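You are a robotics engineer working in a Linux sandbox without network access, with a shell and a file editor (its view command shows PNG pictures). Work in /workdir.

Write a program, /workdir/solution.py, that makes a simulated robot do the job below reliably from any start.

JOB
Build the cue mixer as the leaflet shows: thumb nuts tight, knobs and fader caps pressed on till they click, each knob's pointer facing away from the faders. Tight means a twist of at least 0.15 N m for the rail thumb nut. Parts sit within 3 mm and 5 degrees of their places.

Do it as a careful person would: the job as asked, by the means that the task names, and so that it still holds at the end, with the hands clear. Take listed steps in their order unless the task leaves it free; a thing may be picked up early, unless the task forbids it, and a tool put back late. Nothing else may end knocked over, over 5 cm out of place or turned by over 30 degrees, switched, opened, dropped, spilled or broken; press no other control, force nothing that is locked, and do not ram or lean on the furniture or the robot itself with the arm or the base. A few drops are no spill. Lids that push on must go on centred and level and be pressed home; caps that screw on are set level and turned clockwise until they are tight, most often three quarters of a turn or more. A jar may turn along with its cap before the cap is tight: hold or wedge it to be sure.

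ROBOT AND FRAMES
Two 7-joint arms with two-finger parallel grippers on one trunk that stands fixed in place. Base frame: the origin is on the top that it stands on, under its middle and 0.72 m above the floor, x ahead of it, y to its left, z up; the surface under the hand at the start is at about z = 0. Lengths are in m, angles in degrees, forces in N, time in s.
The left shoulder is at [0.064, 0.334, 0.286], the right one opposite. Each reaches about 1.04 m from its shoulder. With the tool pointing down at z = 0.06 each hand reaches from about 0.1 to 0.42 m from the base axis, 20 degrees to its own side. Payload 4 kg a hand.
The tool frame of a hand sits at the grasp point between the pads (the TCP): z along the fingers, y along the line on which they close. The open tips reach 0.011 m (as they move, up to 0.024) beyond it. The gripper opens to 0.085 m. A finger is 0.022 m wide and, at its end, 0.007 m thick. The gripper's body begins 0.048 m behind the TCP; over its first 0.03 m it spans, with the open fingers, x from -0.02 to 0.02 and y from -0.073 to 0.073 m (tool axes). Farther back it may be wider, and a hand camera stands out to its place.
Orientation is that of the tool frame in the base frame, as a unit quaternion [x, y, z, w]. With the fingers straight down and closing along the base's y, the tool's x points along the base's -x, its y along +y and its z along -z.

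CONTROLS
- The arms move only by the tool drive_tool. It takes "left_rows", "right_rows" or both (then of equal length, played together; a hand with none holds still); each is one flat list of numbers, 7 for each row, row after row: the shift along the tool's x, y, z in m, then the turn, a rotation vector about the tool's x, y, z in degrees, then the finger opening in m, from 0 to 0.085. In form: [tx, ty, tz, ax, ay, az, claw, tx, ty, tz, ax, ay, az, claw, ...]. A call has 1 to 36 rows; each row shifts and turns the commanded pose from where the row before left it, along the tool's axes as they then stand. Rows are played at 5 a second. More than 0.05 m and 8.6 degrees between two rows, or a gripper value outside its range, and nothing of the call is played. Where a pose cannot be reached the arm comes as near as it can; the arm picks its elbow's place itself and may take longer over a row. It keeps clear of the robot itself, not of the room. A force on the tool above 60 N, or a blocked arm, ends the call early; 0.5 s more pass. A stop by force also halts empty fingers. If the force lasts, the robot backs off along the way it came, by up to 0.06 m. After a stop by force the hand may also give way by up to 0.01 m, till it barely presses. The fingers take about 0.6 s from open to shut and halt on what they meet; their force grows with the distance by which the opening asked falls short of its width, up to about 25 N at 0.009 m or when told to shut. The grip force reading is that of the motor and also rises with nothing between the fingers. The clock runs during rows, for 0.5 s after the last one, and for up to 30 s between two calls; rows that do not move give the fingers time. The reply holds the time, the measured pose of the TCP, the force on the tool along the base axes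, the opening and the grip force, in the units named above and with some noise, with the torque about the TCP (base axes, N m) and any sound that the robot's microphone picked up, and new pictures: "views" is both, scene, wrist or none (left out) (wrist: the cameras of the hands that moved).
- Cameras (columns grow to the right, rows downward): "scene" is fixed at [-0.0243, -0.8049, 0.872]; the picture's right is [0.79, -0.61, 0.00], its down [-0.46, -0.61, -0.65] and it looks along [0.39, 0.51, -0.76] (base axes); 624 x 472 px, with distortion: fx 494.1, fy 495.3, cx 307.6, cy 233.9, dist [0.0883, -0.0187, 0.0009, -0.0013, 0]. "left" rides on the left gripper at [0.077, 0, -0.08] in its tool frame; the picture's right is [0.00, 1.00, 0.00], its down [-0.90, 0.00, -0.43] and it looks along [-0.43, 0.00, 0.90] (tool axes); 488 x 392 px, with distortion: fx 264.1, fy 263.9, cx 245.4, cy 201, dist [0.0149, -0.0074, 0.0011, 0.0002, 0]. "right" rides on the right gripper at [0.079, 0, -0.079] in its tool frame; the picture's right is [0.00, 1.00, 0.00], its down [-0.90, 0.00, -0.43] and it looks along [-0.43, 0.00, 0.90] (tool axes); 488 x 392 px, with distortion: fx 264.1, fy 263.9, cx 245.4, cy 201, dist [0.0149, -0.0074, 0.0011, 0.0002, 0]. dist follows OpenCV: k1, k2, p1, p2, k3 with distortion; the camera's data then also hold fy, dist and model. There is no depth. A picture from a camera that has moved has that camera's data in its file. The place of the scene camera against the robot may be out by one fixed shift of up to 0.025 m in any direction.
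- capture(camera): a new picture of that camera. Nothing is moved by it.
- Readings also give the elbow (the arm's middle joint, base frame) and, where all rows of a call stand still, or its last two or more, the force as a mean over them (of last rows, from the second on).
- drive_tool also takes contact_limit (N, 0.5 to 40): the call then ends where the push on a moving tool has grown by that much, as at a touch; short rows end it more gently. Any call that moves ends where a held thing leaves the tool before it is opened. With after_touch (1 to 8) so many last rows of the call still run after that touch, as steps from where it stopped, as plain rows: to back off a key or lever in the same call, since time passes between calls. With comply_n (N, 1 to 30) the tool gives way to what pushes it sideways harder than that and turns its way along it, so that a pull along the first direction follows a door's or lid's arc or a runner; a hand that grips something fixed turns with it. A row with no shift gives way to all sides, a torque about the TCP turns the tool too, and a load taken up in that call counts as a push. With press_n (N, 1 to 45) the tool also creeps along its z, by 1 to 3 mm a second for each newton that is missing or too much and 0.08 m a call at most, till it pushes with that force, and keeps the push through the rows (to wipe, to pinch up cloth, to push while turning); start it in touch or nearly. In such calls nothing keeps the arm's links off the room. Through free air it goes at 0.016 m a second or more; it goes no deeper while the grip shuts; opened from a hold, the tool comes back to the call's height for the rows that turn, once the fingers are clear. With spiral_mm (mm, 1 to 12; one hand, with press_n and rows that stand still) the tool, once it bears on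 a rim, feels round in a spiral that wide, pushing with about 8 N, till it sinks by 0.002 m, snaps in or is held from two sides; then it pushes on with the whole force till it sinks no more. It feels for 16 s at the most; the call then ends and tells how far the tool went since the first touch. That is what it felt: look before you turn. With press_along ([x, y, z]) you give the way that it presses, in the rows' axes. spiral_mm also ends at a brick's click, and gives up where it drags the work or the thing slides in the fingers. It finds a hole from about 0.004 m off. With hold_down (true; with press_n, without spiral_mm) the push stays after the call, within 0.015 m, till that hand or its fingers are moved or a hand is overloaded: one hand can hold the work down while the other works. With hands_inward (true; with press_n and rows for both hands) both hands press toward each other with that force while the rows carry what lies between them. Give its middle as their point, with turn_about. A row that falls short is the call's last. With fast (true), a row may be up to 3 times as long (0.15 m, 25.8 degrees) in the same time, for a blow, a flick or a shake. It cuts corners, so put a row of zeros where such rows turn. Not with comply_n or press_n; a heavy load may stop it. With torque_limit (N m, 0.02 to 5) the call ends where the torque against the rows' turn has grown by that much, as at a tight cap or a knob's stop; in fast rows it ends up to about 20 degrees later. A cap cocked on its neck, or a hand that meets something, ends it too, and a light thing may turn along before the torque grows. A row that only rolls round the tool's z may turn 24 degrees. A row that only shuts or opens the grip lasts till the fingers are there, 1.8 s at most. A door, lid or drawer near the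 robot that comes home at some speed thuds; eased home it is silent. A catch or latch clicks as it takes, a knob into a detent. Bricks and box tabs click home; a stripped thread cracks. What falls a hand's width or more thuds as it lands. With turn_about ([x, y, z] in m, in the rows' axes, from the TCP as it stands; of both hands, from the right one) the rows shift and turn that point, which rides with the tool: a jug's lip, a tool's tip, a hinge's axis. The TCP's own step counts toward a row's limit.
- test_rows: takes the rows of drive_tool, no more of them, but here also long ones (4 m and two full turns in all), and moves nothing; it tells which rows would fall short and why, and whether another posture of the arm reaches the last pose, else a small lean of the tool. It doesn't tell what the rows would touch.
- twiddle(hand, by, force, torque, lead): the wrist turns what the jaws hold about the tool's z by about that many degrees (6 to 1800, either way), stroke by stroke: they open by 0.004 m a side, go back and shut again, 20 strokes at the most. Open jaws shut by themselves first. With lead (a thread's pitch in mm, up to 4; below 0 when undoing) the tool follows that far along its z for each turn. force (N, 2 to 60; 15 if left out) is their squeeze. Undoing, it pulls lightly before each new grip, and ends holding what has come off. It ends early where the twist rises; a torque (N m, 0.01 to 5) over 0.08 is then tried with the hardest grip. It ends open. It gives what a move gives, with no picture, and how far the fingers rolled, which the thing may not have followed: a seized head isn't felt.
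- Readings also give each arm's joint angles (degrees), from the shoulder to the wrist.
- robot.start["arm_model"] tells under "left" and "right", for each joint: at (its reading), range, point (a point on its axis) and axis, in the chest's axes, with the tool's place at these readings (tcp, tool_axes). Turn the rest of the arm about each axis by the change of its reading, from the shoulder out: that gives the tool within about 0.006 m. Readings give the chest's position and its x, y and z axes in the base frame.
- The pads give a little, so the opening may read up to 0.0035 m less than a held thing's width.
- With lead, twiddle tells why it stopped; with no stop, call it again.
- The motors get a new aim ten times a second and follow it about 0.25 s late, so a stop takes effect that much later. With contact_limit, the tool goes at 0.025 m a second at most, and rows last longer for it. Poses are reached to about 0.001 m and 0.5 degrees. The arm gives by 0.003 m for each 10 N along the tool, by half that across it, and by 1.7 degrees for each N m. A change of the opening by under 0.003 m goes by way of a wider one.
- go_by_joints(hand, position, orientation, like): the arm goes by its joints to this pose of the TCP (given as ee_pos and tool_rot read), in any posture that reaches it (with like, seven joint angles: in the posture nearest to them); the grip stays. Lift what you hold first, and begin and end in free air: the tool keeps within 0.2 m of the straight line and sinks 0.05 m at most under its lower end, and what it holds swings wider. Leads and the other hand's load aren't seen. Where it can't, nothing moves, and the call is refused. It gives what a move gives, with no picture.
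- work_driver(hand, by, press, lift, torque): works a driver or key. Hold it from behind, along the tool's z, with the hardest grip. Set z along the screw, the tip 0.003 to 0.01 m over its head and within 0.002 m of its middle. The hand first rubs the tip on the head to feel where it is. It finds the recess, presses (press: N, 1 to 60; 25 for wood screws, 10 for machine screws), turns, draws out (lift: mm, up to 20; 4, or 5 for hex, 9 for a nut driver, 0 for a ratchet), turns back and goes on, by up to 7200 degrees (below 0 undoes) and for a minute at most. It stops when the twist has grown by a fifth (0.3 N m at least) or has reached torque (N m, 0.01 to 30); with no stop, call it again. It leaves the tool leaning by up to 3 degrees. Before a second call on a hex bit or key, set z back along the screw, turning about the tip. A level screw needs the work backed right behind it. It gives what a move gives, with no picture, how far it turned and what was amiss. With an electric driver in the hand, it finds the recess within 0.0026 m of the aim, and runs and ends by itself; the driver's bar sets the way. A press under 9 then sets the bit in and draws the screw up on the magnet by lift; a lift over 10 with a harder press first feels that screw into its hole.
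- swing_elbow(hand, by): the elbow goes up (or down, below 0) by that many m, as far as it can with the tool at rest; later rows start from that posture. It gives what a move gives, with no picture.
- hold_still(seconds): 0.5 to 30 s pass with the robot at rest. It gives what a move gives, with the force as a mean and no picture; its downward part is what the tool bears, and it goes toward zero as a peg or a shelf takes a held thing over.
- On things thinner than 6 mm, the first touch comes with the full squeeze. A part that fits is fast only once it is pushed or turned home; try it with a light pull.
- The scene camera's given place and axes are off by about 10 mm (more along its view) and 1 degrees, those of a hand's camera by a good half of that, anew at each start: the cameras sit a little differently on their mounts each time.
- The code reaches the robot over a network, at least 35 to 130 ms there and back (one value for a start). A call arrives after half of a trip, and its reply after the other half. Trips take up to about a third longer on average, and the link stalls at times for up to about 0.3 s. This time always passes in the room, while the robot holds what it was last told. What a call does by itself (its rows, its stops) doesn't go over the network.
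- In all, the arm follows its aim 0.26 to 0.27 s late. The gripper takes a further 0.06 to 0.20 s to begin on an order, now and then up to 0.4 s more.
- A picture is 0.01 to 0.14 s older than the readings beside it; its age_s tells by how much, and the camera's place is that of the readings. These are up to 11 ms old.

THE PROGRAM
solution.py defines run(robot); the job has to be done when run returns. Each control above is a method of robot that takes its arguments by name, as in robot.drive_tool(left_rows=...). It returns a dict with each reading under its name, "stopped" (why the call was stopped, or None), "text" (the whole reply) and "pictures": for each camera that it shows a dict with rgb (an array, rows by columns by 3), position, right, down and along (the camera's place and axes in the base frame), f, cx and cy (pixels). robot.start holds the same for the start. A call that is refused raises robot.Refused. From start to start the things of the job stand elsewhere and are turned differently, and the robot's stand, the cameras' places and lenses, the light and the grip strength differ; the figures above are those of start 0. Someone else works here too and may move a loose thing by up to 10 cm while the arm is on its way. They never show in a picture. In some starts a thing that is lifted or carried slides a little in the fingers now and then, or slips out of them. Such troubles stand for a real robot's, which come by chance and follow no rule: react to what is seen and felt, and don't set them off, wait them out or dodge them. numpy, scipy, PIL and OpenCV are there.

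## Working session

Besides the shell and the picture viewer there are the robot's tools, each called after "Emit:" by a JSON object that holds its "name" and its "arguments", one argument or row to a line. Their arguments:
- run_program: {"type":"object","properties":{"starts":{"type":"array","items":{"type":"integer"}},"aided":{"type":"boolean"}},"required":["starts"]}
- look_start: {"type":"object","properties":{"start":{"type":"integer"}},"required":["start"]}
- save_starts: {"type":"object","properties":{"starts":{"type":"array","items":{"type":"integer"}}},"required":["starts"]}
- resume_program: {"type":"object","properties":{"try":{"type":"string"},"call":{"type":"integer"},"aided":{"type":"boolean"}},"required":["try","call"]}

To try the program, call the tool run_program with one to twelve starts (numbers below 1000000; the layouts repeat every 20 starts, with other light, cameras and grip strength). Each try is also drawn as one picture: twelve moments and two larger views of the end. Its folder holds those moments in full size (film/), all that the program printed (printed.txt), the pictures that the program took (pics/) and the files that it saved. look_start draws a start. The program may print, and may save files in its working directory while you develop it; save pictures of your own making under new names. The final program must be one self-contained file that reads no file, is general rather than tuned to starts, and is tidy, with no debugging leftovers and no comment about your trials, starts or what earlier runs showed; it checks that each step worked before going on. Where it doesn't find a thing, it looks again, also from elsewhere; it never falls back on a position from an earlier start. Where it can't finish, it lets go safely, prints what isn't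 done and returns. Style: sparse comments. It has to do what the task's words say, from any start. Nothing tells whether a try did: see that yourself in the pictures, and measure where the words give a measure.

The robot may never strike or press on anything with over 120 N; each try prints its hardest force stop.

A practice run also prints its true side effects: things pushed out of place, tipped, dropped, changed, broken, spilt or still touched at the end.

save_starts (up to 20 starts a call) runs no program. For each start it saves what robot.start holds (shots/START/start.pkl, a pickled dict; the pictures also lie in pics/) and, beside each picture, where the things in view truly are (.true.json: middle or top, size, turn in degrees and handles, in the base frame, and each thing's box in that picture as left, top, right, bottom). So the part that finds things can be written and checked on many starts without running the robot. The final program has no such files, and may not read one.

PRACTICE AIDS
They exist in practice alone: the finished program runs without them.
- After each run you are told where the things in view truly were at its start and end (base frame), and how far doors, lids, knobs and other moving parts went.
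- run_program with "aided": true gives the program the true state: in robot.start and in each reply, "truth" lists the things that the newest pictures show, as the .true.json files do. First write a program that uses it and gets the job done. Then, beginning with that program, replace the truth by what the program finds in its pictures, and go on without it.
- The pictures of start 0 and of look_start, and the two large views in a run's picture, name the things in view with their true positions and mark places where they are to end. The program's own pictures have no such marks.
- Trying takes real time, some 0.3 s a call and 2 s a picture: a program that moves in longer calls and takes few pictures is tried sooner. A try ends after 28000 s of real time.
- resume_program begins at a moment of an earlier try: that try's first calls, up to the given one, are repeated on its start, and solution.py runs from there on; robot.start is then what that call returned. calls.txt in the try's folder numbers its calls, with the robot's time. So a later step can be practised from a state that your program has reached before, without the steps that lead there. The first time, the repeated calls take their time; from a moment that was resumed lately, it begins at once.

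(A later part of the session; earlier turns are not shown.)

```bash
cd /workdir; wc -l src/*.py; cat src/a_geom.py
```

```text
  147 src/a_geom.py
  350 src/b_vision.py
  525 src/c_world.py
  309 src/d_plan.py
  155 src/e_arms.py
  430 src/f_job.py
   69 src/harness.py
   21 src/rec.py
 2006 total
"""Builds the cue mixer with two arms. Lengths are in mm, angles in degrees, poses are 4x4 matrices."""
import itertools

import cv2
import numpy as np
from scipy import ndimage
from scipy.optimize import least_squares
from scipy.spatial import cKDTree
from scipy.spatial.transform import Rotation

HANDS = ("left", "right")
SIDE = {"left": 1, "right": -1}
UP = np.array([0.0, 0.0, 1.0])
norm = np.linalg.norm


# ---------------------------------------------------------------- geometry

def pose(xyz=(0, 0, 0), yaw=0.0, pitch=0.0, roll=0.0):
    xyz = np.asarray(xyz, float)
    angles = np.stack(np.broadcast_arrays(yaw, pitch, roll, xyz[..., 0])[:3], -1)
    T = np.zeros(angles.shape[:-1] + (4, 4))
    turns = Rotation.from_euler("ZYX", angles.reshape(-1, 3), degrees=True).as_matrix()
    T[..., :3, :3] = turns.reshape(angles.shape[:-1] + (3, 3))
    T[..., :3, 3] = xyz
    T[..., 3, 3] = 1
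    return T


def downward(xyz, yaw, lean=0.0):
    """Tool pose with its camera side toward yaw; a positive lean raises that side."""
    return pose(xyz, yaw, -np.asarray(lean, float), 180)


def inv(T):
    return np.linalg.inv(T)


def apply(T, X):
    X = np.asarray(X, float)
    if X.ndim == 1:
        return T[..., :3, :3] @ X + T[..., :3, 3]
    return X @ np.swapaxes(T[..., :3, :3], -1, -2) + T[..., None, :3, 3]


def shifted(T, by):
    return pose(by) @ T


def nudged(T, step):
    """T after a shift and a turn (a rotation vector) along its own axes."""
    D = np.eye(4)
    D[:3, :3] = cv2.Rodrigues(np.radians(step[3:6]))[0]
    D[:3, 3] = step[:3]
    return T @ D


def unit(v):
    return v / np.maximum(norm(v, axis=-1, keepdims=True), 1e-9)


def wrap(angle):
    return (angle + 180) % 360 - 180


def azimuth(v):
    return np.degrees(np.arctan2(v[..., 1], v[..., 0]))


def heading(angle):
    a = np.radians(angle)
    return np.stack([np.cos(a), np.sin(a), 0 * a], -1)


def angle_between(a, b):
    return np.degrees(np.arccos(np.clip((unit(a) * unit(b)).sum(-1), -1, 1)))


def turn_between(A, B):
    trace = (A[..., :3, :3] * B[..., :3, :3]).sum((-1, -2))
    return np.degrees(np.arccos(np.clip((trace - 1) / 2, -1, 1)))


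def grid(*axes):
    return np.stack(np.meshgrid(*axes, indexing="ij"), -1).reshape(-1, len(axes)).astype(float)


# ---------------------------------------------------------------- arm and gripper

SHOULDER = {h: np.array([60.0, 330.0 * SIDE[h], 286.0]) for h in HANDS}
UPPER_ARM, FOREARM, WRIST = 420.8, 314.3, 309.5
JOINT_SIGNS = {"left": [-1, 1, 1, 1, 1, 1, 1], "right": [1, 1, -1, 1, -1, 1, -1]}
JOINT_LOW = np.array([-150, -60, -1, 12, -120, -113, -160])
JOINT_HIGH = np.array([95, 110, 1, 142.5, 120, 113, 160])


def joints(hand, T):
    """Elbow-up joint angles for tool poses."""
    w = T[..., :3, 3] - WRIST * T[..., :3, 2] - SHOULDER[hand]
    reach = norm(w, axis=-1)
    bend = np.arccos(np.clip((reach ** 2 - UPPER_ARM ** 2 - FOREARM ** 2) / (2 * UPPER_ARM * FOREARM), -1, 1))
    lift = np.arccos(w[..., 2] / reach) - np.arctan2(FOREARM * np.sin(bend), UPPER_ARM + FOREARM * np.cos(bend))
    forearm = pose(yaw=azimuth(w), pitch=np.degrees(lift + bend))
    M = np.swapaxes(forearm, -1, -2) @ T
    flip = np.where(M[..., 0, 2] < 0, -1, 1)
    wrist = [np.arctan2(flip * M[..., 1, 2], flip * M[..., 0, 2]), flip * np.arccos(np.clip(M[..., 2, 2], -1, 1)),
             np.arctan2(-flip * M[..., 2, 1], flip * M[..., 2, 0])]
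    return np.degrees(np.stack([np.radians(azimuth(w)), lift, 0 * lift, bend] + wrist, -1)) * JOINT_SIGNS[hand]


def tool_at(hand, q):
    q = (q * JOINT_SIGNS[hand]).T
    elbow = pose(SHOULDER[hand], q[0], q[1]) @ pose(UPPER_ARM * UP, q[2], q[3])
    return elbow @ pose(FOREARM * UP, q[4], q[5]) @ pose(WRIST * UP, q[6] + 180)


def slack(hand, T):
    """Degrees left to the nearest joint limit; below zero where the pose is out of reach."""
    q = joints(hand, T)
    return np.delete(np.minimum(q - JOINT_LOW, JOINT_HIGH - q), 2, -1).min(-1)


def fingertip(opening):
    return float(np.interp(opening, [0, 18, 30, 50, 85], [24.0, 24.3, 23.6, 20.9, 11.0]))


def gripper_boxes(opening, shut=None):
    """Low and high corners, in the tool frame, of the fingers as they go from opening to shut, and of the hand."""
    y, inner, tip = opening / 2, (opening if shut is None else shut) / 2, fingertip(opening)
    half = np.array([[(-11, inner, tip - 40), (11, y + 7.5, tip)],
                     [(-10, inner + 5, tip - 46), (10, y + 13, tip - 10)],
                     [(-15, 0, -48), (15, min(y + 38, 73), tip - 45)],
                     [(-20, 0, -78), (20, 60 + 0.3 * y, -48)]])
    rest = [[(-40, -62, -110), (40, 62, -78)], [(40, -28, -115), (105, 28, -66)], [(-46, -46, -350), (76, 46, -110)]]
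    return np.concatenate([half, np.sort(half * [1, -1, 1], axis=1), rest])


def corners(low, high):
    return grid(*zip(low, high))


def straight(A, B, step=40.0):
    """Poses from after A up to B."""
    count = max(1, int(np.ceil(max(norm(B[:3, 3] - A[:3, 3]) / step, turn_between(A, B) / 8))))
    D = inv(A) @ B
    whole = np.r_[D[:3, 3], Rotation.from_matrix(D[:3, :3]).as_rotvec(degrees=True)]
    return [nudged(A, whole * i / count) for i in range(1, count + 1)]
```

```bash
cd /workdir; cat src/d_plan.py
```

```text
# ---------------------------------------------------------------- planning

CARRY_HEIGHT = 78.0
LOOK_OPENING = 20.0
CAMERA = pose((78, 0, -79.5), pitch=-25.5) @ pose(yaw=90)


class Move:
    """One pick and place. grip is the tool's pose in the part's frame, target the part's pose at the end."""

    def __init__(self, hand, grip, width, opening, target, release, cost):
        self.hand, self.grip, self.width, self.opening = hand, grip, width, opening
        self.target, self.release, self.cost, self.square = target, release, cost, True


def grips(kind, up_now, up_after, leans):
    """Tool poses in the part's frame that keep the fingertips off the ground at both ends, with widths and costs."""
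    spins = azimuth(up_now) + np.arange(0, 360, 15) if kind.round else np.arange(0, 360, 90)
    spin, lean, short = grid(spins, leans, [0, 2.5, 5]).T
    across_x = (spin // 90 % 2).astype(int)
    width = np.array(kind.widths, float)[across_x]
    G = downward(kind.hold, spin, lean)
    G[:, :3, 3] += (kind.depth - short)[:, None] * G[:, :3, 2]
    floors = [(up, (kind.shape.solid @ up).min()) for up in (up_now, up_after)] + [(UP, 6.7)] * (kind is STRIP)
    for up, floor in floors:
        lowest = G[:, :3, 3] @ up - 11 * abs(G[:, :3, 0] @ up) - (width / 2 + 12) * abs(G[:, :3, 1] @ up)
        G[:, :3, 3] += np.maximum(floor + 1.9 - lowest, 0)[:, None] * up
    aside, off_centre, depth = np.einsum("ni,nij->jn", G[:, :3, 3] - kind.hold, G[:, :3, :3])
    G[:, :3, 3] -= off_centre[:, None] * G[:, :3, 1] + 24.2 * G[:, :3, 2]
    cost = 0.3 * (kind.depth - depth) + 0.05 * abs(aside) + 0.4 * across_x * (kind is STRIP)
    keep = (depth > -2.6) & (abs(aside) < 8)
    for up, floor in floors[:2]:
        headroom = (lowest_corners(gripper_boxes(30)[ONE_SIDE], up @ G[:, :3, :3]) - 2 * BULK_MARGINS).min(1)
        keep &= (G[:, :3, 3] @ up + headroom > floor + 1) & (G[:, :3, 2] @ up < -0.3)
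    return G[keep], width[keep], cost[keep]


def rough_grips(kind, T):
    """Like grips, but across a small part any way round: good enough to get it out of a tight spot."""
    X = apply(T, kind.shape.solid)
    yaw, lean, aside = grid(np.arange(0, 360, 15), [-20, 0, 20], [-7, -4, 0, 4, 7]).T
    G = downward(T[:3, 3] + aside[:, None] * heading(yaw), yaw, lean)
    G[:, 2, 3] = np.maximum(T[2, 3] - 4, X[:, 2].min() + 2.2 + 0.19 * abs(lean))
    G[:, :3, 3] -= 24.2 * G[:, :3, 2]
    width = np.ptp(X @ G[:, :3, 1].T, axis=0)
    return inv(T) @ G, width, 0.1 * abs(aside) + 0.2 * width


def above(T, rise):
    """T raised without moving along the line on which the fingers close."""
    across = T[..., :3, 1]
    return shifted(T, rise * unit(UP - across * across[..., 2:]))


def rise_to_carry(kind, T):
    return max(CARRY_HEIGHT - apply(T, kind.shape.solid)[:, 2].min(), 28.0)


def reach_cost(hand, T, rise):
    room = np.minimum(slack(hand, T), slack(hand, above(T, rise)))
    return np.where(room > 0, np.maximum(0, 1 - room / 15), np.inf)


def finger_room(obstacles, T, rise, width, gaps):
    """The first of the openings that fits at T and on the way down to it, and a cost for tightness."""
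    for gap in gaps:
        room = obstacles.clearance(T, width + gap, width)
        if room > 0.9:
            higher = min(obstacles.clearance(above(T, r), width + gap) for r in (5, rise / 2, rise))
            if higher > 0.9:
                failures = sum(norm(T[:3, 3] - U[:3, 3]) < 50 and turn_between(T, U) < 25 for U in obstacles.shunned)
                return width + gap, 0.12 * (gaps[0] - gap) + 0.15 * max(0, 6 - higher) + 2 * failures
    return None, np.inf


def cheapest(kind, obstacles, T, options, accept=lambda target: True, patience=150):
    """The cheapest of (cost, hand, grip, width, target) that the fingers have room for."""
    best, at_pick, accepted = None, {}, {}
    for cost, hand, G, width, target in sorted(options, key=lambda option: option[0]):
        if patience <= 0 or cost > (best.cost - 0.1 if best else 1e9):
            break
        if G.tobytes() not in at_pick:
            at_pick[G.tobytes()] = finger_room(obstacles, T @ G, rise_to_carry(kind, T), width, (12, 8, 4.5))
        opening, tight = at_pick[G.tobytes()]
        if opening and accepted.get(target.tobytes(), True):
            patience -= 1
            release, tight_after = finger_room(obstacles, target @ G, rise_to_carry(kind, target), width, (8, 4.5))
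            cost += tight + tight_after
            if release and (not best or cost < best.cost):
                accepted[target.tobytes()] = bool(accept(target))
                if accepted[target.tobytes()]:
                    best = Move(hand, G, width, opening, target, release, cost)
                else:
                    patience -= 8
    return best


def plan_fitting(kind, obstacles, T, goal, hand_costs):
    """A move that brings the part to its place, with the tool as upright as it can be, or None."""
    for leans in ([0], [-8, 8], [-15, 15], [-22, 22]):
        G, width, cost = grips(kind, T[2, :3], UP, leans)
        if kind is KNOB:
            cost = cost + 0.8 * abs(G[:, 1, 1]) - 0.2 * G[:, 1, 0]
        options = []
        for hand, target in itertools.product(HANDS, goal @ pose(yaw=kind.spins)) if len(G) else ():
            roll = joints(hand, target @ G)[:, 6]
            total = (cost + hand_costs[hand] + reach_cost(hand, T @ G, rise_to_carry(kind, T))
                     + reach_cost(hand, target @ G, rise_to_carry(kind, target))
                     + abs(roll - joints(hand, T @ G)[:, 6]) / 400 + abs(roll) / 600)
            if kind is NUT:
                total += sum(reach_cost(hand, target @ pose(yaw=yaw) @ G, 10) for yaw in (-35, 35))
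            options += [(total[i], hand, G[i], width[i], target) for i in np.flatnonzero(np.isfinite(total))]
        move = cheapest(kind, obstacles, T, options)
        if move:
            return move
    return None


def turned(T, axis, angle):
    """T turned clockwise about an upright axis."""
    return pose(axis, -np.asarray(angle, float)) @ shifted(T, -axis)


def stroke_range(hand, T, axis, obstacles, opening):
    """How far the tool can turn back and on about an upright axis."""
    ends = []
    for way in (-6, 6):
        angle = 0
        while abs(angle) < 300:
            now, then = turned(T, axis, [angle, angle + way])
            if (min(slack(hand, then), slack(hand, shifted(then, 7 * UP))) < 0.5 or obstacles.clearance(then, opening) < 1
                    or abs(joints(hand, then) - joints(hand, now)).max() > 20):
                break
            angle += way
        ends.append(angle)
    return ends


def free_spots(world, thing):
    """Places on the table and the boards for the part, with costs that keep it in the open and away from the edges."""
    room = world.free_room(thing)[::6, ::6]
    spots, room = Mosaic.point(6 * np.argwhere(room > 22), 0), room[room > 22]
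    spots[:, 2] = BOARD * world.boards[Mosaic.cell(spots)]
    outlying = world.outlying(spots)
    cost = np.maximum(0, thing.kind.shape.radius + 45 - room) / 20 + np.maximum(0, outlying + 80) / 100
    return spots[outlying < 40], cost[outlying < 40]


def resting_poses(kind, up, spots):
    """The part on each spot of the table with that one of its directions up, in twelve turns."""
    R = nudged(np.eye(4), np.r_[0, 0, 0, unit(np.cross(up + [1e-6, 0, 0], UP)) * angle_between(up, UP)])
    height = -(kind.shape.solid @ up).min()
    return (pose((spots + height * UP)[:, None], np.arange(0, 360, 30.0)) @ R).reshape(-1, 4, 4)


class Regrasp:
    """Plans moves that leave a part on the table, more upright or within better reach of its goal."""

    def __init__(self, world, thing, goal, hand_costs):
        self.kind, self.T, self.goal, self.hand_costs = thing.kind, thing.T, goal, hand_costs
        self.obstacles = world.obstacles(thing)
        spots, onward = free_spots(world, thing)
        carry = norm(spots - thing.middle, axis=1)
        reach = [hand_costs[hand] + 2 * upright_cost(hand, spots + 40 * UP, 90) for hand in HANDS
                 if goal is None or np.isfinite(upright_cost(hand, goal[:3, 3] + 20 * UP, 30))]
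        onward += abs(carry - 90) / 250 + np.min(reach + [np.full(len(spots), 4.0)], 0)
        onward += 3 * (carry < 80) if goal is None else norm(spots - goal[:3, 3], axis=1) / 400
        best = np.argsort(onward)
        best = np.r_[best[:30], best[30:130:2], best[130::5]]
        self.spots, self.onward = spots[best], np.repeat(onward[best], 12)

    def tipping_grips(self, up, rest):
        G, width, cost = grips(self.kind, up, rest, np.arange(-180, 180, 6))
        return G, width, cost + sum((angle_between(G[:, :3, 2], -way) / 55) ** 4 for way in (up, rest))

    def picks(self, hand, T, G, width, cost):
        """The grips that the hand has the reach and room for, best first, as index and cost."""
        rise = rise_to_carry(self.kind, T)
        total = cost + self.hand_costs[hand] + reach_cost(hand, T @ G, rise) if len(G) else []
        for i in np.argsort(total)[:600]:
            if np.isfinite(total[i]) and finger_room(self.obstacles, T @ G[i], rise, width[i], (4.5,))[0]:
                yield i, total[i]

    def can_pick(self, T, holds):
        return any(any(self.picks(hand, T, *holds)) for hand in HANDS)

    def move_to(self, rest, holds, accept, sequel=None):
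        """The cheapest move that leaves the part with rest up. One of the grips in sequel has to be possible then."""
        kind, (G, width, _) = self.kind, holds
        if not len(self.spots) or not self.can_pick(self.T, holds):
            return None
        targets, later, options = resting_poses(kind, rest, self.spots), self.onward, []
        if sequel:
            next_costs = [cost + reach_cost(hand, targets @ grip, CARRY_HEIGHT)
                          for hand in HANDS for grip, _, cost in zip(*sequel)]
            later = later + np.min(next_costs + [np.full(len(targets), np.inf)], 0)
        for hand in HANDS:
            tried = []
            for i, cost in self.picks(hand, self.T, *holds):
                if all(turn_between(G[i], G[j]) > 5 for j in tried):
                    turn = abs(joints(hand, targets @ G[i]) - joints(hand, self.T @ G[i])).max(1)
                    each = cost + later + turn / 150 + 2 * reach_cost(hand, targets @ G[i], CARRY_HEIGHT)
                    options += [(each[j], hand, G[i], width[i], targets[j]) for j in np.flatnonzero(np.isfinite(each))]
                    tried.append(i)
                if len(tried) == 12:
                    break

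        def helps(target):
            if self.obstacles.distance(apply(target, kind.shape.solid)) < 8:
                return False
            margins = [shifted(target, by) for by in ring(0 * UP, 6, 3)] if sequel else []
            return all(self.can_pick(T, sequel) for T in margins) and accept(target)

        return cheapest(kind, self.obstacles, self.T, options, helps, 4000)

    def sides(self, up):
        """The directions of the part that can be up as it lies on its side, the nearest first."""
        if self.kind.round:
            return list(heading(azimuth(up) + np.arange(0, 360, 15 if up[2] < -0.9 else 360)))
        return sorted(heading(np.arange(0, 360, 180 if self.kind is STRIP else 90)), key=lambda side: -side @ up)

    def sequel(self, up):
        """The plain grips for the next step toward standing, with that side up; None for a part that stands."""
        if up[2] > 0.7:
            return None
        after = UP if up[2] > -0.7 else self.sides(up)[0]
        G, width, cost = self.tipping_grips(up, after)
        level = np.flatnonzero(abs(G[:, :3, 1] @ up) + abs(G[:, :3, 1] @ after) < 0.1)
        best = level[np.unique(G[level, :3, :3].round(2), axis=0, return_index=True)[1]]
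        return G[best], width[best], cost[best]

    def plan(self):
        kind, up = self.kind, self.T[2, :3]

        def can_be_fitted(T):
            return self.goal is None or plan_fitting(kind, self.obstacles, T, self.goal, self.hand_costs)

        def is_elsewhere(T):
            return norm((T - self.T)[:3, 3]) > 40 or turn_between(T, self.T) > 20

        rests = [UP] * int(up[2] < 0.98) + self.sides(up) * int(up[2] < 0.7) + [-UP] * int(up[2] < -0.7)
        for rest, accept in [(UP, can_be_fitted)] + [(rest, is_elsewhere) for rest in rests]:
            move = self.move_to(rest, self.tipping_grips(up, rest), accept, self.sequel(rest))
            if move:
                return move
        for sequel in (self.sequel(up), None) if kind.small else ():
            move = self.move_to(up, rough_grips(kind, self.T), is_elsewhere, sequel)
            if move:
                move.square = False
                return move
        return None


def upright_cost(hand, at, rise):
    return reach_cost(hand, downward(at, azimuth(at - SHOULDER[hand])), rise)


def plan_route(hand, start, goal, obstacles, opening, load=None):
    """Poses to go to by the joints, one after the other, the last being the goal; or None."""
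    here = tool_at(hand, start[None])[0]
    between = tool_at(hand, (start + joints(hand, goal))[None] / 2)[0]

    def raised(T, up, out):
        return shifted(T, up * UP + out * heading(azimuth(T[:3, 3] - SHOULDER[hand])))

    def room_at(T):
        room = obstacles.clearance(T, opening)
        if load is not None:
            room = min(room, obstacles.distance(apply(T, load)), apply(T, load)[:, 2].min() - BOARD)
        return room

    routes = [[]]
    for up, out in [(30, 0), (80, 0), (40, -100), (40, 100), (160, 0), (140, -150), (100, 180), (260, -100), (240, -250)]:
        routes += [[raised(between, up, out)], [raised(here, up, out), raised(goal, up, out)]]
    need = min(12.0, room_at(here) - 1.5, room_at(goal) - 1.5)
    best = (min(need - 2, 2.0), None)
    for route in routes:
        if any(slack(hand, T) < 0 for T in route):
            continue
        room, ends = np.inf, [start] + [joints(hand, T) for T in route + [goal]]
        for a, b in zip(ends, ends[1:]):
            count = int(abs(b - a) @ [0.4, 0.3, 0.1, 0.2, 0.1, 0.15, 0.08]) + 3
            for T in tool_at(hand, np.linspace(a, b, count)[1:]):
                room = min(room, room_at(T))
                if room <= best[0]:
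                    break
        if room >= need:
            return route + [goal]
        if room > best[0]:
            best = (room, route + [goal])
    return best[1]


def viewpoints(hand, X, distance, slant):
    """Tool poses from which the hand's camera has the points X in view and does not shade them, with costs."""
    target = X.mean(0)
    bearing, yaw, lean, tilt, far = grid(np.arange(0, 360, 20), np.arange(0, 360, 30), [5, 25, 42],
                                         [0.5 * slant, slant, 1.4 * slant], [1, 1.3, 1.7]).T
    sight = np.sin(np.radians(tilt))[:, None] * heading(bearing) + np.cos(np.radians(tilt))[:, None] * UP
    T = downward(target + distance * far[:, None] * sight, bearing + yaw, lean) @ pose(-CAMERA[:3, 3])
    Y = apply(inv(T @ CAMERA), X)
    x, y = np.moveaxis(Y[..., :2] / np.maximum(Y[..., 2:], 1), -1, 0)
    cut_off = ((abs(x) > 0.84) | (y < -0.66) | (y > np.where(abs(x) > 0.35, 0.25, 0.08))).mean(1)
    shade = sum(np.maximum(0, 1 - angle_between(apply(T, z * UP) - target, UP) / 40) for z in (0, -80, -200))
    cost = 3 * (far - 1) + abs(tilt - slant) / 15 + 0.8 * shade + 8 * cut_off
    keep = (cut_off < 0.3) & (slack(hand, T) > 2) & (apply(T, 24 * UP)[:, 2] > 62)
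    return T[keep], sight[keep], cost[keep]
```

```bash
cd /workdir; cat src/e_arms.py
```

```text
# ---------------------------------------------------------------- moving the arms

class Setback(Exception):
    """A step did not go as planned."""


class Slipped(Setback):
    """The held part has left the fingers."""


class Arms:
    def __init__(self, robot, world):
        self.robot, self.world, self.reply = robot, world, robot.start
        self.mounts = {hand: Mount() for hand in HANDS}
        self.aim = {hand: tool_reading(robot.start, hand) for hand in HANDS}
        self.claw = {hand: 85.0 for hand in HANDS}
        self.parked = set()
        self.hand = HANDS[0]
        self.held = self.move = self.came_from = None
        self.clicked = False

    @property
    def tool(self):
        return tool_reading(self.reply, self.hand)

    @property
    def opening(self):
        return 1000 * self.reply[self.hand + "_opening"]

    def angles(self, hand):
        return np.array(self.reply[hand + "_joint angles"])

    def call(self, control, **arguments):
        self.came_from, was_open = self.tool[:3, 3], self.opening
        try:
            self.reply = getattr(self.robot, control)(**arguments)
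        except self.robot.Refused as refusal:
            raise Setback(f"{control} was refused: {refusal}") from None
        self.clicked |= "snap" in self.reply["text"] or "click" in self.reply["text"]
        shut_on_air = was_open - self.opening > 2.5 and self.opening < self.claw[self.hand] + 1
        if self.held and ("left the tool" in self.reply["text"] or shut_on_air or self.opening < 5):
            self.aim[self.hand] = self.tool
            raise Slipped(f"the {self.held.kind.name} slipped out")
        return self.reply

    def play(self, path, claw=None, **options):
        """Plays one row for each pose, with one opening for all or one for each. Tells whether the tool got there."""
        hand = self.hand
        claws = np.broadcast_to(self.claw[hand] if claw is None else claw, len(path))
        if len(path) > 36:
            return self.play(path[:36], claws[:36], **options) and self.play(path[36:], claws[36:], **options)
        steps = inv(np.array([self.aim[hand], *path[:-1]])) @ np.array(path)
        rows = np.c_[steps[:, :3, 3] / 1000, Rotation.from_matrix(steps[:, :3, :3]).as_rotvec(degrees=True), claws / 1000]
        self.claw[hand] = float(claws[-1])
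        reply = self.call("drive_tool", **{hand + "_rows": rows.round(7).ravel().tolist()}, **options)
        self.aim[hand] = path[-1]
        if "press_n" in options or reply["stopped"] or "is now the measured" in reply["text"]:
            self.aim[hand] = self.tool
        return not reply["stopped"] and norm(self.tool[:3, 3] - path[-1][:3, 3]) < 4

    def drive(self, T, step=25.0, still=0, **options):
        return self.play(straight(self.aim[self.hand], T, step) + [T] * still, **options)

    def stay(self, rows=1, **options):
        return self.play([self.aim[self.hand]] * rows, **options)

    def fingers(self, opening):
        if abs(self.claw[self.hand] - opening) > 1:
            self.stay(claw=opening)

    def press(self, force, rows, **options):
        return self.stay(rows, press_n=force, press_along=(-self.tool[2, :3]).tolist(), **options)

    def hop(self, T):
        reply = self.call("go_by_joints", hand=self.hand, position=(T[:3, 3] / 1000).tolist(),
                          orientation=Rotation.from_matrix(T[:3, :3]).as_quat().tolist(), like=joints(self.hand, T).tolist())
        arrived = not reply["stopped"] and norm(self.tool[:3, 3] - T[:3, 3]) < 5 and turn_between(self.tool, T) < 3
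        self.aim[self.hand] = T if arrived else self.tool
        if not arrived:
            raise Setback(f"the arm fell short: {reply['stopped']}")

    def travel(self, T, obstacles=None):
        load = apply(inv(self.move.grip), self.held.kind.shape.solid[::5]) if self.held else None
        route = plan_route(self.hand, self.angles(self.hand), T, obstacles or self.world.obstacles(self.held),
                           self.opening, load)
        if route is None:
            raise Setback("no clear way for the arm")
        self.parked.discard(self.hand)
        for stop in route:
            self.hop(stop)

    def hover(self, T, rise):
        """Goes to a place over T, a higher one if need be."""
        try:
            self.travel(above(T, rise))
        except Slipped:
            raise
        except Setback:
            if slack(self.hand, above(T, rise + 50)) < 0:
                raise
            self.travel(above(T, rise + 50))

    def use(self, hand):
        """Makes this the working hand, with the other one out of its way."""
        for other in set(HANDS) - {hand} - self.parked:
            self.park(other)
        self.hand = hand

    def park(self, hand):
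        self.hand = hand
        self.travel(downward(beside(hand, 96, 340), 96 * SIDE[hand]))
        self.parked.add(hand)

    def picture(self):
        self.stay(views="wrist")
        return View(self.hand, self.reply, self.mounts[self.hand])

    def look_at(self, X, count, distance, slant=30, earlier=()):
        """Pictures of the points X from directions well apart."""
        obstacles, target = self.world.obstacles(self.held), X.mean(0)
        poses, sights, costs = viewpoints(self.hand, X, distance, slant)
        beyond = np.arange(norm(X - target, axis=1).max() + 14, distance, 8)[:, None]
        views = []
        if not self.held and self.claw[self.hand] > 40:
            self.fingers(LOOK_OPENING)
        for _ in range(count + 3 if len(poses) else 0):
            total = costs + abs(joints(self.hand, poses) - self.angles(self.hand)).max(1) / 120
            for view in [*earlier, *views]:
                total += 4 * np.maximum(0, 1 - angle_between(sights, view.eye - target) / (1.6 * slant))
            best = (np.inf, None)
            for i in np.argsort(total)[:400]:
                if total[i] >= best[0]:
                    break
                if obstacles.clearance(poses[i], self.opening) > (19 if self.held else 12):
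                    hidden = len(beyond) and obstacles.distance(target + beyond * sights[i]) < 10
                    best = min(best, (total[i] + 3 * hidden, i))
            if best[1] is None:
                break
            costs[best[1]] = np.inf
            try:
                self.travel(poses[best[1]], obstacles)
                views.append(self.picture())
            except Slipped:
                raise
            except Setback:
                costs[norm(poses[:, :3, 3] - poses[best[1], :3, 3], axis=1) < 70] += 2
            if len(views) == count:
                break
        return views


def beside(hand, outward, radius, z=360.0):
    return SHOULDER[hand] * [1, 1, 0] + radius * heading(outward * SIDE[hand]) + z * UP
```

```bash
cd /workdir; cat src/f_job.py
```

```text
# ---------------------------------------------------------------- the job

THREAD_PITCH, THREAD_TURNS = 1.0, 6
SNUG, TIGHT = 0.1, 0.22
LIGHT_SQUEEZE = 5.0


class NotFound(Setback):
    """A part is nowhere to be seen."""


class Builder:
    def __init__(self, robot):
        self.world = World()
        self.arms = Arms(robot, self.world)
        self.surveys = 0
        self.mishaps = dict.fromkeys(HANDS, 0)
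        self.lost_at = []

    def survey(self):
        """Pictures of the whole table from high up, from other places each time."""
        arms, views = self.arms, []
        stations = [(-72, 360), (-48, 470), (-24, 340), (0, 540), (24, 340), (48, 500), (72, 360), (96, 420)]
        if self.surveys:
            stations = [(outward + (9, -9, 0)[self.surveys % 3], 860 - radius) for outward, radius in stations]
        self.surveys += 1
        for hand in sorted(HANDS, key=lambda h: SIDE[h] * arms.aim[h][1, 3]):
            arms.use(hand)
            arms.fingers(4)
            for outward, radius in stations[::-1] if hand in arms.parked else stations:
                try:
                    arms.travel(downward(beside(hand, outward, radius), (outward - 90) * SIDE[hand], 25))
                    views.append(arms.picture())
                except Setback:
                    continue
            if SIDE[hand] * azimuth(arms.aim[hand][:3, 3] - SHOULDER[hand]) > 85:
                arms.parked.add(hand)
        return views

    def get_ready(self):
        """Finds the frame, calibrates both hand cameras on it and maps the table."""
        arms, world = self.arms, self.world
        for arms.hand in HANDS:
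            arms.drive(shifted(arms.tool, max(1.0, 370 - arms.tool[2, 3]) * UP), claw=4)
        for _ in range(3):
            overview = self.survey()
            world.frame = find_frame(overview)
            if world.frame is not None:
                break
        else:
            raise Setback("the frame was not found")
        for hand, mount in arms.mounts.items():
            mount.table_colour = table_colour([view for view in overview if view.hand == hand])
        world.frame = calibrate(overview, world.frame)
        world.take_stock(overview)
        close = []
        for hand in sorted(HANDS, key=lambda h: h != arms.hand):
            arms.use(hand)
            close += arms.look_at(apply(world.frame, grid([-125, 0, 125], [-98, 0, 98], [39])), 5, 265, 24)
        world.frame = calibrate(overview + close, world.frame)
        world.take_stock(overview)
        world.racks = [apply(thing.T, block((-70, -22, 0), (70, 22, 0))) for thing in world.things if thing.kind is RAIL]

    def hand_costs(self):
        return {hand: 0.5 * (hand != self.arms.hand) + 0.8 * self.mishaps[hand] for hand in HANDS}

    def hand_for(self, at, goal=None):
        def cost(hand):
            total = self.hand_costs()[hand] + min(upright_cost(hand, at + 20 * UP, 70), 3)
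            total += max(0, norm((at - SHOULDER[hand])[:2]) - 640) / 60
            return total + (0 if goal is None else min(upright_cost(hand, goal + 20 * UP, 30), 1))

        return self.arms.hand if self.arms.held else min(HANDS, key=cost)

    def inspect(self, thing, goal):
        """Looks closely at a part and updates its kind and pose. If it is not there, it is struck off."""
        self.arms.use(self.hand_for(thing.middle, goal))
        if thing.kind in (STRIP, RAIL):
            kinds, extent, distance, reach = [thing.kind], apply(thing.T, 1.05 * thing.kind.shape.hull), 235, 20
        else:
            kinds, extent, distance, reach = SMALL_KINDS[thing.colour], ring(thing.middle, 22, 6), 205, 12
        views = self.arms.look_at(extent, 3, distance, 32)
        score, kind, T = recognise(kinds, thing.colour, views, thing.T, reach) if len(views) > 1 else (0, None, None)
        if score < (0.45 if thing.colour == "black" else 0.33) or self.world.rules_out(kind, T):
            self.world.things.remove(thing)
            self.world.not_found.append((thing.colour, thing.middle))
            return False
        thing.kind, thing.T, thing.certainty = kind, T, 1.0
        self.world.things = [t for t in self.world.things if t is thing or norm(t.middle - thing.middle) > 12]
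        return True

    def look_at_mixer(self, count=3):
        """Pictures of the mixer, by which its pose is brought up to date."""
        arms, world = self.arms, self.world
        for distance in (265, 265, 380, 265):
            arms.use(self.hand_for(world.frame[:3, 3] + 60 * UP))
            views = arms.look_at(apply(world.frame, grid([-125, 0, 125], [-98, 0, 98], [39])), count, distance, 22)
            if not views:
                continue
            quality, frame = refit_frame(views, world.frame, (2, 2, 1.5), 20)
            for guess in (world.frame, find_frame(views)):
                if guess is not None:
                    fit = refit_frame(views, frame_near(views, guess, 3), (5, 3, 2, 1.5, 1.5), 20)
                    if fit[0] > quality + 0.04:
                        quality, frame = fit
            if quality > 0.45:
                moved, world.frame = norm(frame[:3, 3] - world.frame[:3, 3]), frame
                if moved < 25:
                    return views
        raise Setback("the mixer does not show in the pictures")

    def search_near(self, at):
        """Looks for parts on the table round a spot."""
        self.arms.use(self.hand_for(at * [1, 1, 0]))
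        views = self.arms.look_at(ring(at * [1, 1, 0], 150, 10), 4, 340, 24)
        if views:
            mosaic = Mosaic(views)
            self.world.find_long_parts(mosaic)
            self.world.find_small_parts(mosaic)

    def confirmed(self, slot, but=()):
        """A listed part for the slot that a close look bears out, or None."""
        world, goal = self.world, apply(self.world.frame, slot.T[:3, 3])
        for _ in range(10):
            things = [t for t in world.things if t.colour == slot.colour and t.kind in (slot.kind, None) and t not in but]
            if not things:
                break
            thing = min(things, key=lambda t: t.trouble - t.certainty - t.T[2, 2] / 2 + norm(t.middle - goal) / 2000)
            if self.inspect(thing, goal):
                if thing.kind is slot.kind:
                    return thing
            elif thing.certainty > 0.55:
                self.search_near(thing.middle)
        return None

    def searches(self, slot):
        """What ever wider searches for a part bring up. One that has just been lost comes first."""
        world, known = self.world, list(self.world.things)
        spots, self.lost_at = self.lost_at, []
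        for at in spots:
            if any(world.on_mixer(X) for X in ring(at, 80, 8)):
                world.find_on_mixer(slot, self.look_at_mixer(4), 0.58)
                yield self.confirmed(slot, known)
            self.search_near(at)
            yield self.confirmed(slot, known)
        yield self.confirmed(slot)
        for least in (0.48, 0.36):
            world.take_stock(self.survey())
            yield self.confirmed(slot)
            world.find_on_mixer(slot, self.look_at_mixer(4), least)
            yield self.confirmed(slot)
        spots = grid([150, 370, 590], np.arange(-840, 841, 240), [0])
        for at in sorted(spots[world.outlying(spots) < 120], key=lambda X: norm(X - world.frame[:3, 3])):
            self.search_near(at)
            yield self.confirmed(slot)

    def next_part(self, slot):
        for thing in self.searches(slot):
            if thing:
                return thing
        raise NotFound(f"no {slot.colour} {slot.kind.name} was found")

    def grip(self, thing, move):
        arms, T = self.arms, thing.T @ move.grip
        arms.use(move.hand)
        self.world.shunned.append(T)
        arms.hover(T, rise_to_carry(thing.kind, thing.T))
        if not arms.drive(T, 5, claw=move.opening, contact_limit=5) and norm(arms.tool[:3, 3] - T[:3, 3]) > 1.5:
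            raise Setback("the fingers did not get down to the part")
        arms.fingers(move.width - LIGHT_SQUEEZE if thing.kind.small and move.square else 0)
        if not (move.width - 3 if move.square else 12) < arms.opening < move.width + 2:
            raise Setback("the grip missed the part")
        self.world.shunned.pop()
        arms.held, arms.move = thing, move

    def comes_off(self):
        """Lifts the held part, at first with a light pull if it is on the mixer. Tells whether it came along."""
        arms = self.arms
        T = arms.aim[arms.hand]
        part = T @ inv(arms.move.grip)
        if self.world.on_mixer(part[:3, 3]) and not arms.drive(above(T, 20), 1.5, contact_limit=5.5):
            return False
        arms.drive(above(T, rise_to_carry(arms.held.kind, part)), 12)
        return True

    def let_go(self):
        arms, move, thing = self.arms, self.arms.move, self.arms.held
        T = arms.aim[arms.hand]
        arms.held, thing.T = None, arms.tool @ inv(move.grip)
        arms.fingers(move.release)
        arms.drive(above(T, rise_to_carry(thing.kind, thing.T)), 12)

    def pick(self, thing, move):
        self.grip(thing, move)
        if not self.comes_off():
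            self.let_go()
            thing.trouble += 1
            raise Setback(f"the {thing.kind.name} is stuck")

    def set_down(self):
        arms, move = self.arms, self.arms.move
        T = move.target @ move.grip
        self.world.shunned.append(T)
        arms.hover(T, rise_to_carry(arms.held.kind, move.target))
        if arms.drive(above(T, 6), 5, contact_limit=4) and arms.drive(above(T, -6), 1.2, contact_limit=3):
            raise Setback("there is nothing to set the part on")
        if arms.tool[2, 3] > T[2, 3] + 12:
            raise Setback("something is in the way")
        self.world.shunned.pop()
        self.let_go()

    def make_room(self, thing, goal):
        """Moves away the small part that is nearest to this one or to its place."""
        def gap(other):
            return min(norm(thing.points() - other.middle, axis=1).min(), norm(goal[:3, 3] - other.middle))

        for other in sorted(self.world.things, key=gap):
            if other is not thing and other.colour in SMALL_KINDS and gap(other) < 60:
                if not self.inspect(other, None):
                    return
                move = Regrasp(self.world, other, None, self.hand_costs()).plan()
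                if move:
                    self.pick(other, move)
                    self.set_down()
                    return
        self.world.take_stock(self.survey())
        raise Setback(f"there is no room to grip the {thing.kind.name}")

    def take_part(self, slot):
        """Grips a part for the slot and brings it there, first standing it up or within reach if need be."""
        arms, world, kind = self.arms, self.world, slot.kind
        for _ in range(6):
            thing = self.next_part(slot)
            goal, upright = world.frame @ slot.T, angle_between(thing.T[:3, 2], UP) < (10 if kind.small else 16)
            off = thing.middle - goal[:3, 3]
            started = norm(off[:2]) < 2.5 and off[2] < kind.entry - 1
            move = upright and plan_fitting(kind, world.obstacles(thing), thing.T, goal, self.hand_costs())
            if move and started and turn_between(thing.T, move.target) < 16:
                self.grip(thing, move)
                return
            if move:
                self.pick(thing, move)
                world.shunned.append(move.target @ move.grip)
                arms.hover(move.target @ move.grip, rise_to_carry(kind, move.target))
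                return
            move = Regrasp(world, thing, goal, self.hand_costs()).plan()
            if move:
                self.pick(thing, move)
                self.set_down()
            else:
                self.make_room(thing, goal)
        raise Setback(f"the {kind.name} could not be stood up")

    def height(self):
        """How far the held part is over its seat."""
        move = self.arms.move
        return (self.arms.tool @ inv(move.grip) - move.target)[2, 3]

    def lower_to(self, height, step):
        move = self.arms.move
        return self.arms.drive(above(move.target @ move.grip, min(height, self.height())), step, contact_limit=3.5)

    def check_hold(self):
        """Allows for a slide of the part in the fingers. Tells whether the mixer still stands where it did."""
        arms, move, thing = self.arms, self.arms.move, self.arms.held
        view = arms.picture()
        expected = view.tool @ inv(move.grip)
        seen = pose_in_hand(thing, view, expected)
        if seen is None:
            raise Setback(f"the {thing.kind.name} is askew in the fingers")
        if norm(seen[:3, 3] - expected[:3, 3]) < (1.2 if thing.kind is STRIP else 2.5):
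            turn = azimuth(expected[:3, :3].T @ seen[:3, 0]) * (thing.kind is KNOB)
            seen = expected @ pose(yaw=turn * np.interp(abs(turn), [3, 7], [0.4, 1]))
        move.grip = inv(seen) @ view.tool
        view.blank(view.clear, apply(seen, thing.kind.shape.solid), 4)
        quality, frame = refit_frame([view], self.world.frame, (2, 2, 1.5), 1)
        return quality > 0.48 and norm((frame @ inv(self.world.frame) @ move.target - move.target)[:3, 3]) < 1.6

    def push_home(self):
        """Brings the held part down on its seat, or a nut to the start of its thread. Tells whether it got there."""
        arms, kind = self.arms, self.arms.held.kind
        entered = {STRIP: 1.2, RAIL: 1.5, NUT: 7.0, KNOB: 7.0, CAP: 4.9}[kind]
        self.lower_to(kind.entry + 3, 2)
        self.lower_to(-2, 1.2 if kind.small else 2)
        if not arms.clicked and self.height() > entered:
            arms.press(8, 4, spiral_mm=4)
        if kind not in (KNOB, CAP):
            return self.height() < entered + 1
        for force in (18, 28):
            if not arms.clicked and self.height() < entered:
                arms.press(force, 6)
        return arms.clicked

    def insert(self, slot):
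        arms, world, move, thing = self.arms, self.world, self.arms.move, self.arms.held
        kind, arms.clicked = slot.kind, False
        arms.fingers(0)
        for attempt in range(3):
            if self.lower_to(kind.entry + 4, 5) and kind is KNOB:
                self.lower_to(6, 1.5)
            if arms.clicked or ((self.check_hold() or attempt) and self.push_home()) or not self.comes_off():
                break
            before = world.frame
            self.look_at_mixer()
            move.target = world.frame @ inv(before) @ move.target
            arms.hover(move.target @ move.grip, rise_to_carry(kind, move.target))
        else:
            raise Setback(f"the {kind.name} did not go on")
        if kind is NUT:
            arms.held, thing.T = None, arms.tool @ inv(move.grip)
            self.screw_down(thing)
            arms.held = thing
        self.let_go()
        world.things.remove(thing)

    def screw_down(self, nut):
        """Runs the nut down with a light grip, stroke by stroke, till a firm grip twice meets the full torque."""
        arms, move = self.arms, self.arms.move
        start, axis = arms.aim[arms.hand], nut.middle
        start = shifted(start, (move.target @ move.grip - start)[2, 3] * UP)
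        back, on = stroke_range(arms.hand, start, axis, self.world.obstacles(nut), move.release)
        fast = angle_between(start[:3, 2], -UP) < 3
        angle = total = 0.0
        stops = 0

        def stroke(to, step, feed):
            angles = np.linspace(angle, to, int(abs(to - angle) // step) + 2)[1:]
            turns_left = np.maximum(THREAD_TURNS - (total + feed * (angles - angle)) / 360, 0)
            return list(shifted(turned(start, axis, angles), THREAD_PITCH * turns_left[:, None] * UP))

        total = 360 * np.clip(THREAD_TURNS - self.height() / THREAD_PITCH, 0, THREAD_TURNS)
        for _ in range(150):
            squeeze = 0 if stops else move.width - LIGHT_SQUEEZE
            if on - angle < 25:
                path = [arms.aim[arms.hand]] + stroke(back, 20 if fast else 8, 0)
                arms.play(path + path[-1:], [move.release] * len(path) + [squeeze], fast=fast)
                angle = back
                arms.aim[arms.hand] = shifted(arms.aim[arms.hand], (arms.tool - arms.aim[arms.hand])[2, 3] * UP)
            arms.fingers(squeeze)
            before = azimuth(arms.tool[:3, 1])
            if stops:
                arms.play(stroke(min(on, angle + 50), 2, 1), torque_limit=TIGHT)
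            else:
                arms.play(stroke(on, 20 if fast else 8, 1), torque_limit=SNUG, fast=fast)
            gone = (before - azimuth(arms.tool[:3, 1]) + 10) % 360 - 10
            angle, total = angle + gone, total + gone
            stops = stops + 1 if "torque" in (arms.reply["stopped"] or "") else 0
            if stops == 3:
                return
            if total > 360 * (THREAD_TURNS + 4):
                break
        raise Setback("the thumb nut did not get tight")

    def free_hand(self, setback):
        """After a setback: puts back what is held, or notes where it was lost, and raises the hand."""
        arms, thing, move = self.arms, self.arms.held, self.arms.move
        if isinstance(setback, Slipped):
            arms.held = None
            self.world.things.remove(thing)
            way = arms.came_from - arms.tool[:3, 3]
            self.lost_at = [arms.tool[:3, 3] + min(back, norm(way)) * unit(way) for back in (60, 300) if back < norm(way) + 150]
        else:
            self.mishaps[arms.hand] += 1
        if arms.held and move.target is not thing.T and self.comes_off():
            move.target = thing.T
            self.set_down()
        elif arms.held:
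            arms.drive(shifted(arms.aim[arms.hand], -arms.tool[2, 3] * UP), 4, contact_limit=4)
            self.let_go()
        else:
            arms.fingers(max(arms.claw[arms.hand], min(arms.opening + 6, 40)))
            arms.drive(shifted(arms.aim[arms.hand], np.clip(150 - arms.tool[2, 3], 15, 90) * UP), 12)

    def fit(self, slot):
        self.take_part(slot)
        self.insert(slot)
        slot.done = True

    def persist(self, step, *arguments):
        """Tries a step again, in other ways, after each setback."""
        self.mishaps, self.world.shunned, setback = dict.fromkeys(HANDS, 0), [], None
        for _ in range(16):
            try:
                if setback:
                    self.free_hand(setback)
                return step(*arguments)
            except NotFound:
                raise
            except Setback as error:
                setback = error
                print(f"Trying again: {setback}")
        raise setback

    def build(self):
        world = self.world
        self.persist(self.get_ready)
        for _, stage in itertools.groupby(world.slots, lambda slot: slot.kind):
            stage = list(stage)
            for checks_left in (2, 1, 0):
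                for slot in stage:
                    if not slot.done:
                        self.persist(self.fit, slot)
                views = self.persist(self.look_at_mixer)
                for slot in stage:
                    slot.doubtful = not sits_right(slot, views, world.frame)
                    if slot.doubtful and checks_left:
                        slot.done = False
                        world.things.append(Thing(slot.kind, slot.colour, world.frame @ slot.T))
                if all(slot.done for slot in stage):
                    break

    def give_up(self, setback):
        print(f"Stopped: {setback}")
        for _ in range(3):
            try:
                return self.free_hand(setback)
            except Setback as error:
                setback = error


def run(robot):
    builder = Builder(robot)
    try:
        builder.build()
    except Setback as setback:
        builder.give_up(setback)
    left = [str(slot) for slot in builder.world.slots if slot.doubtful or not slot.done]
    print("Not done: " + "; ".join(left) if left else "The mixer is built.")
```

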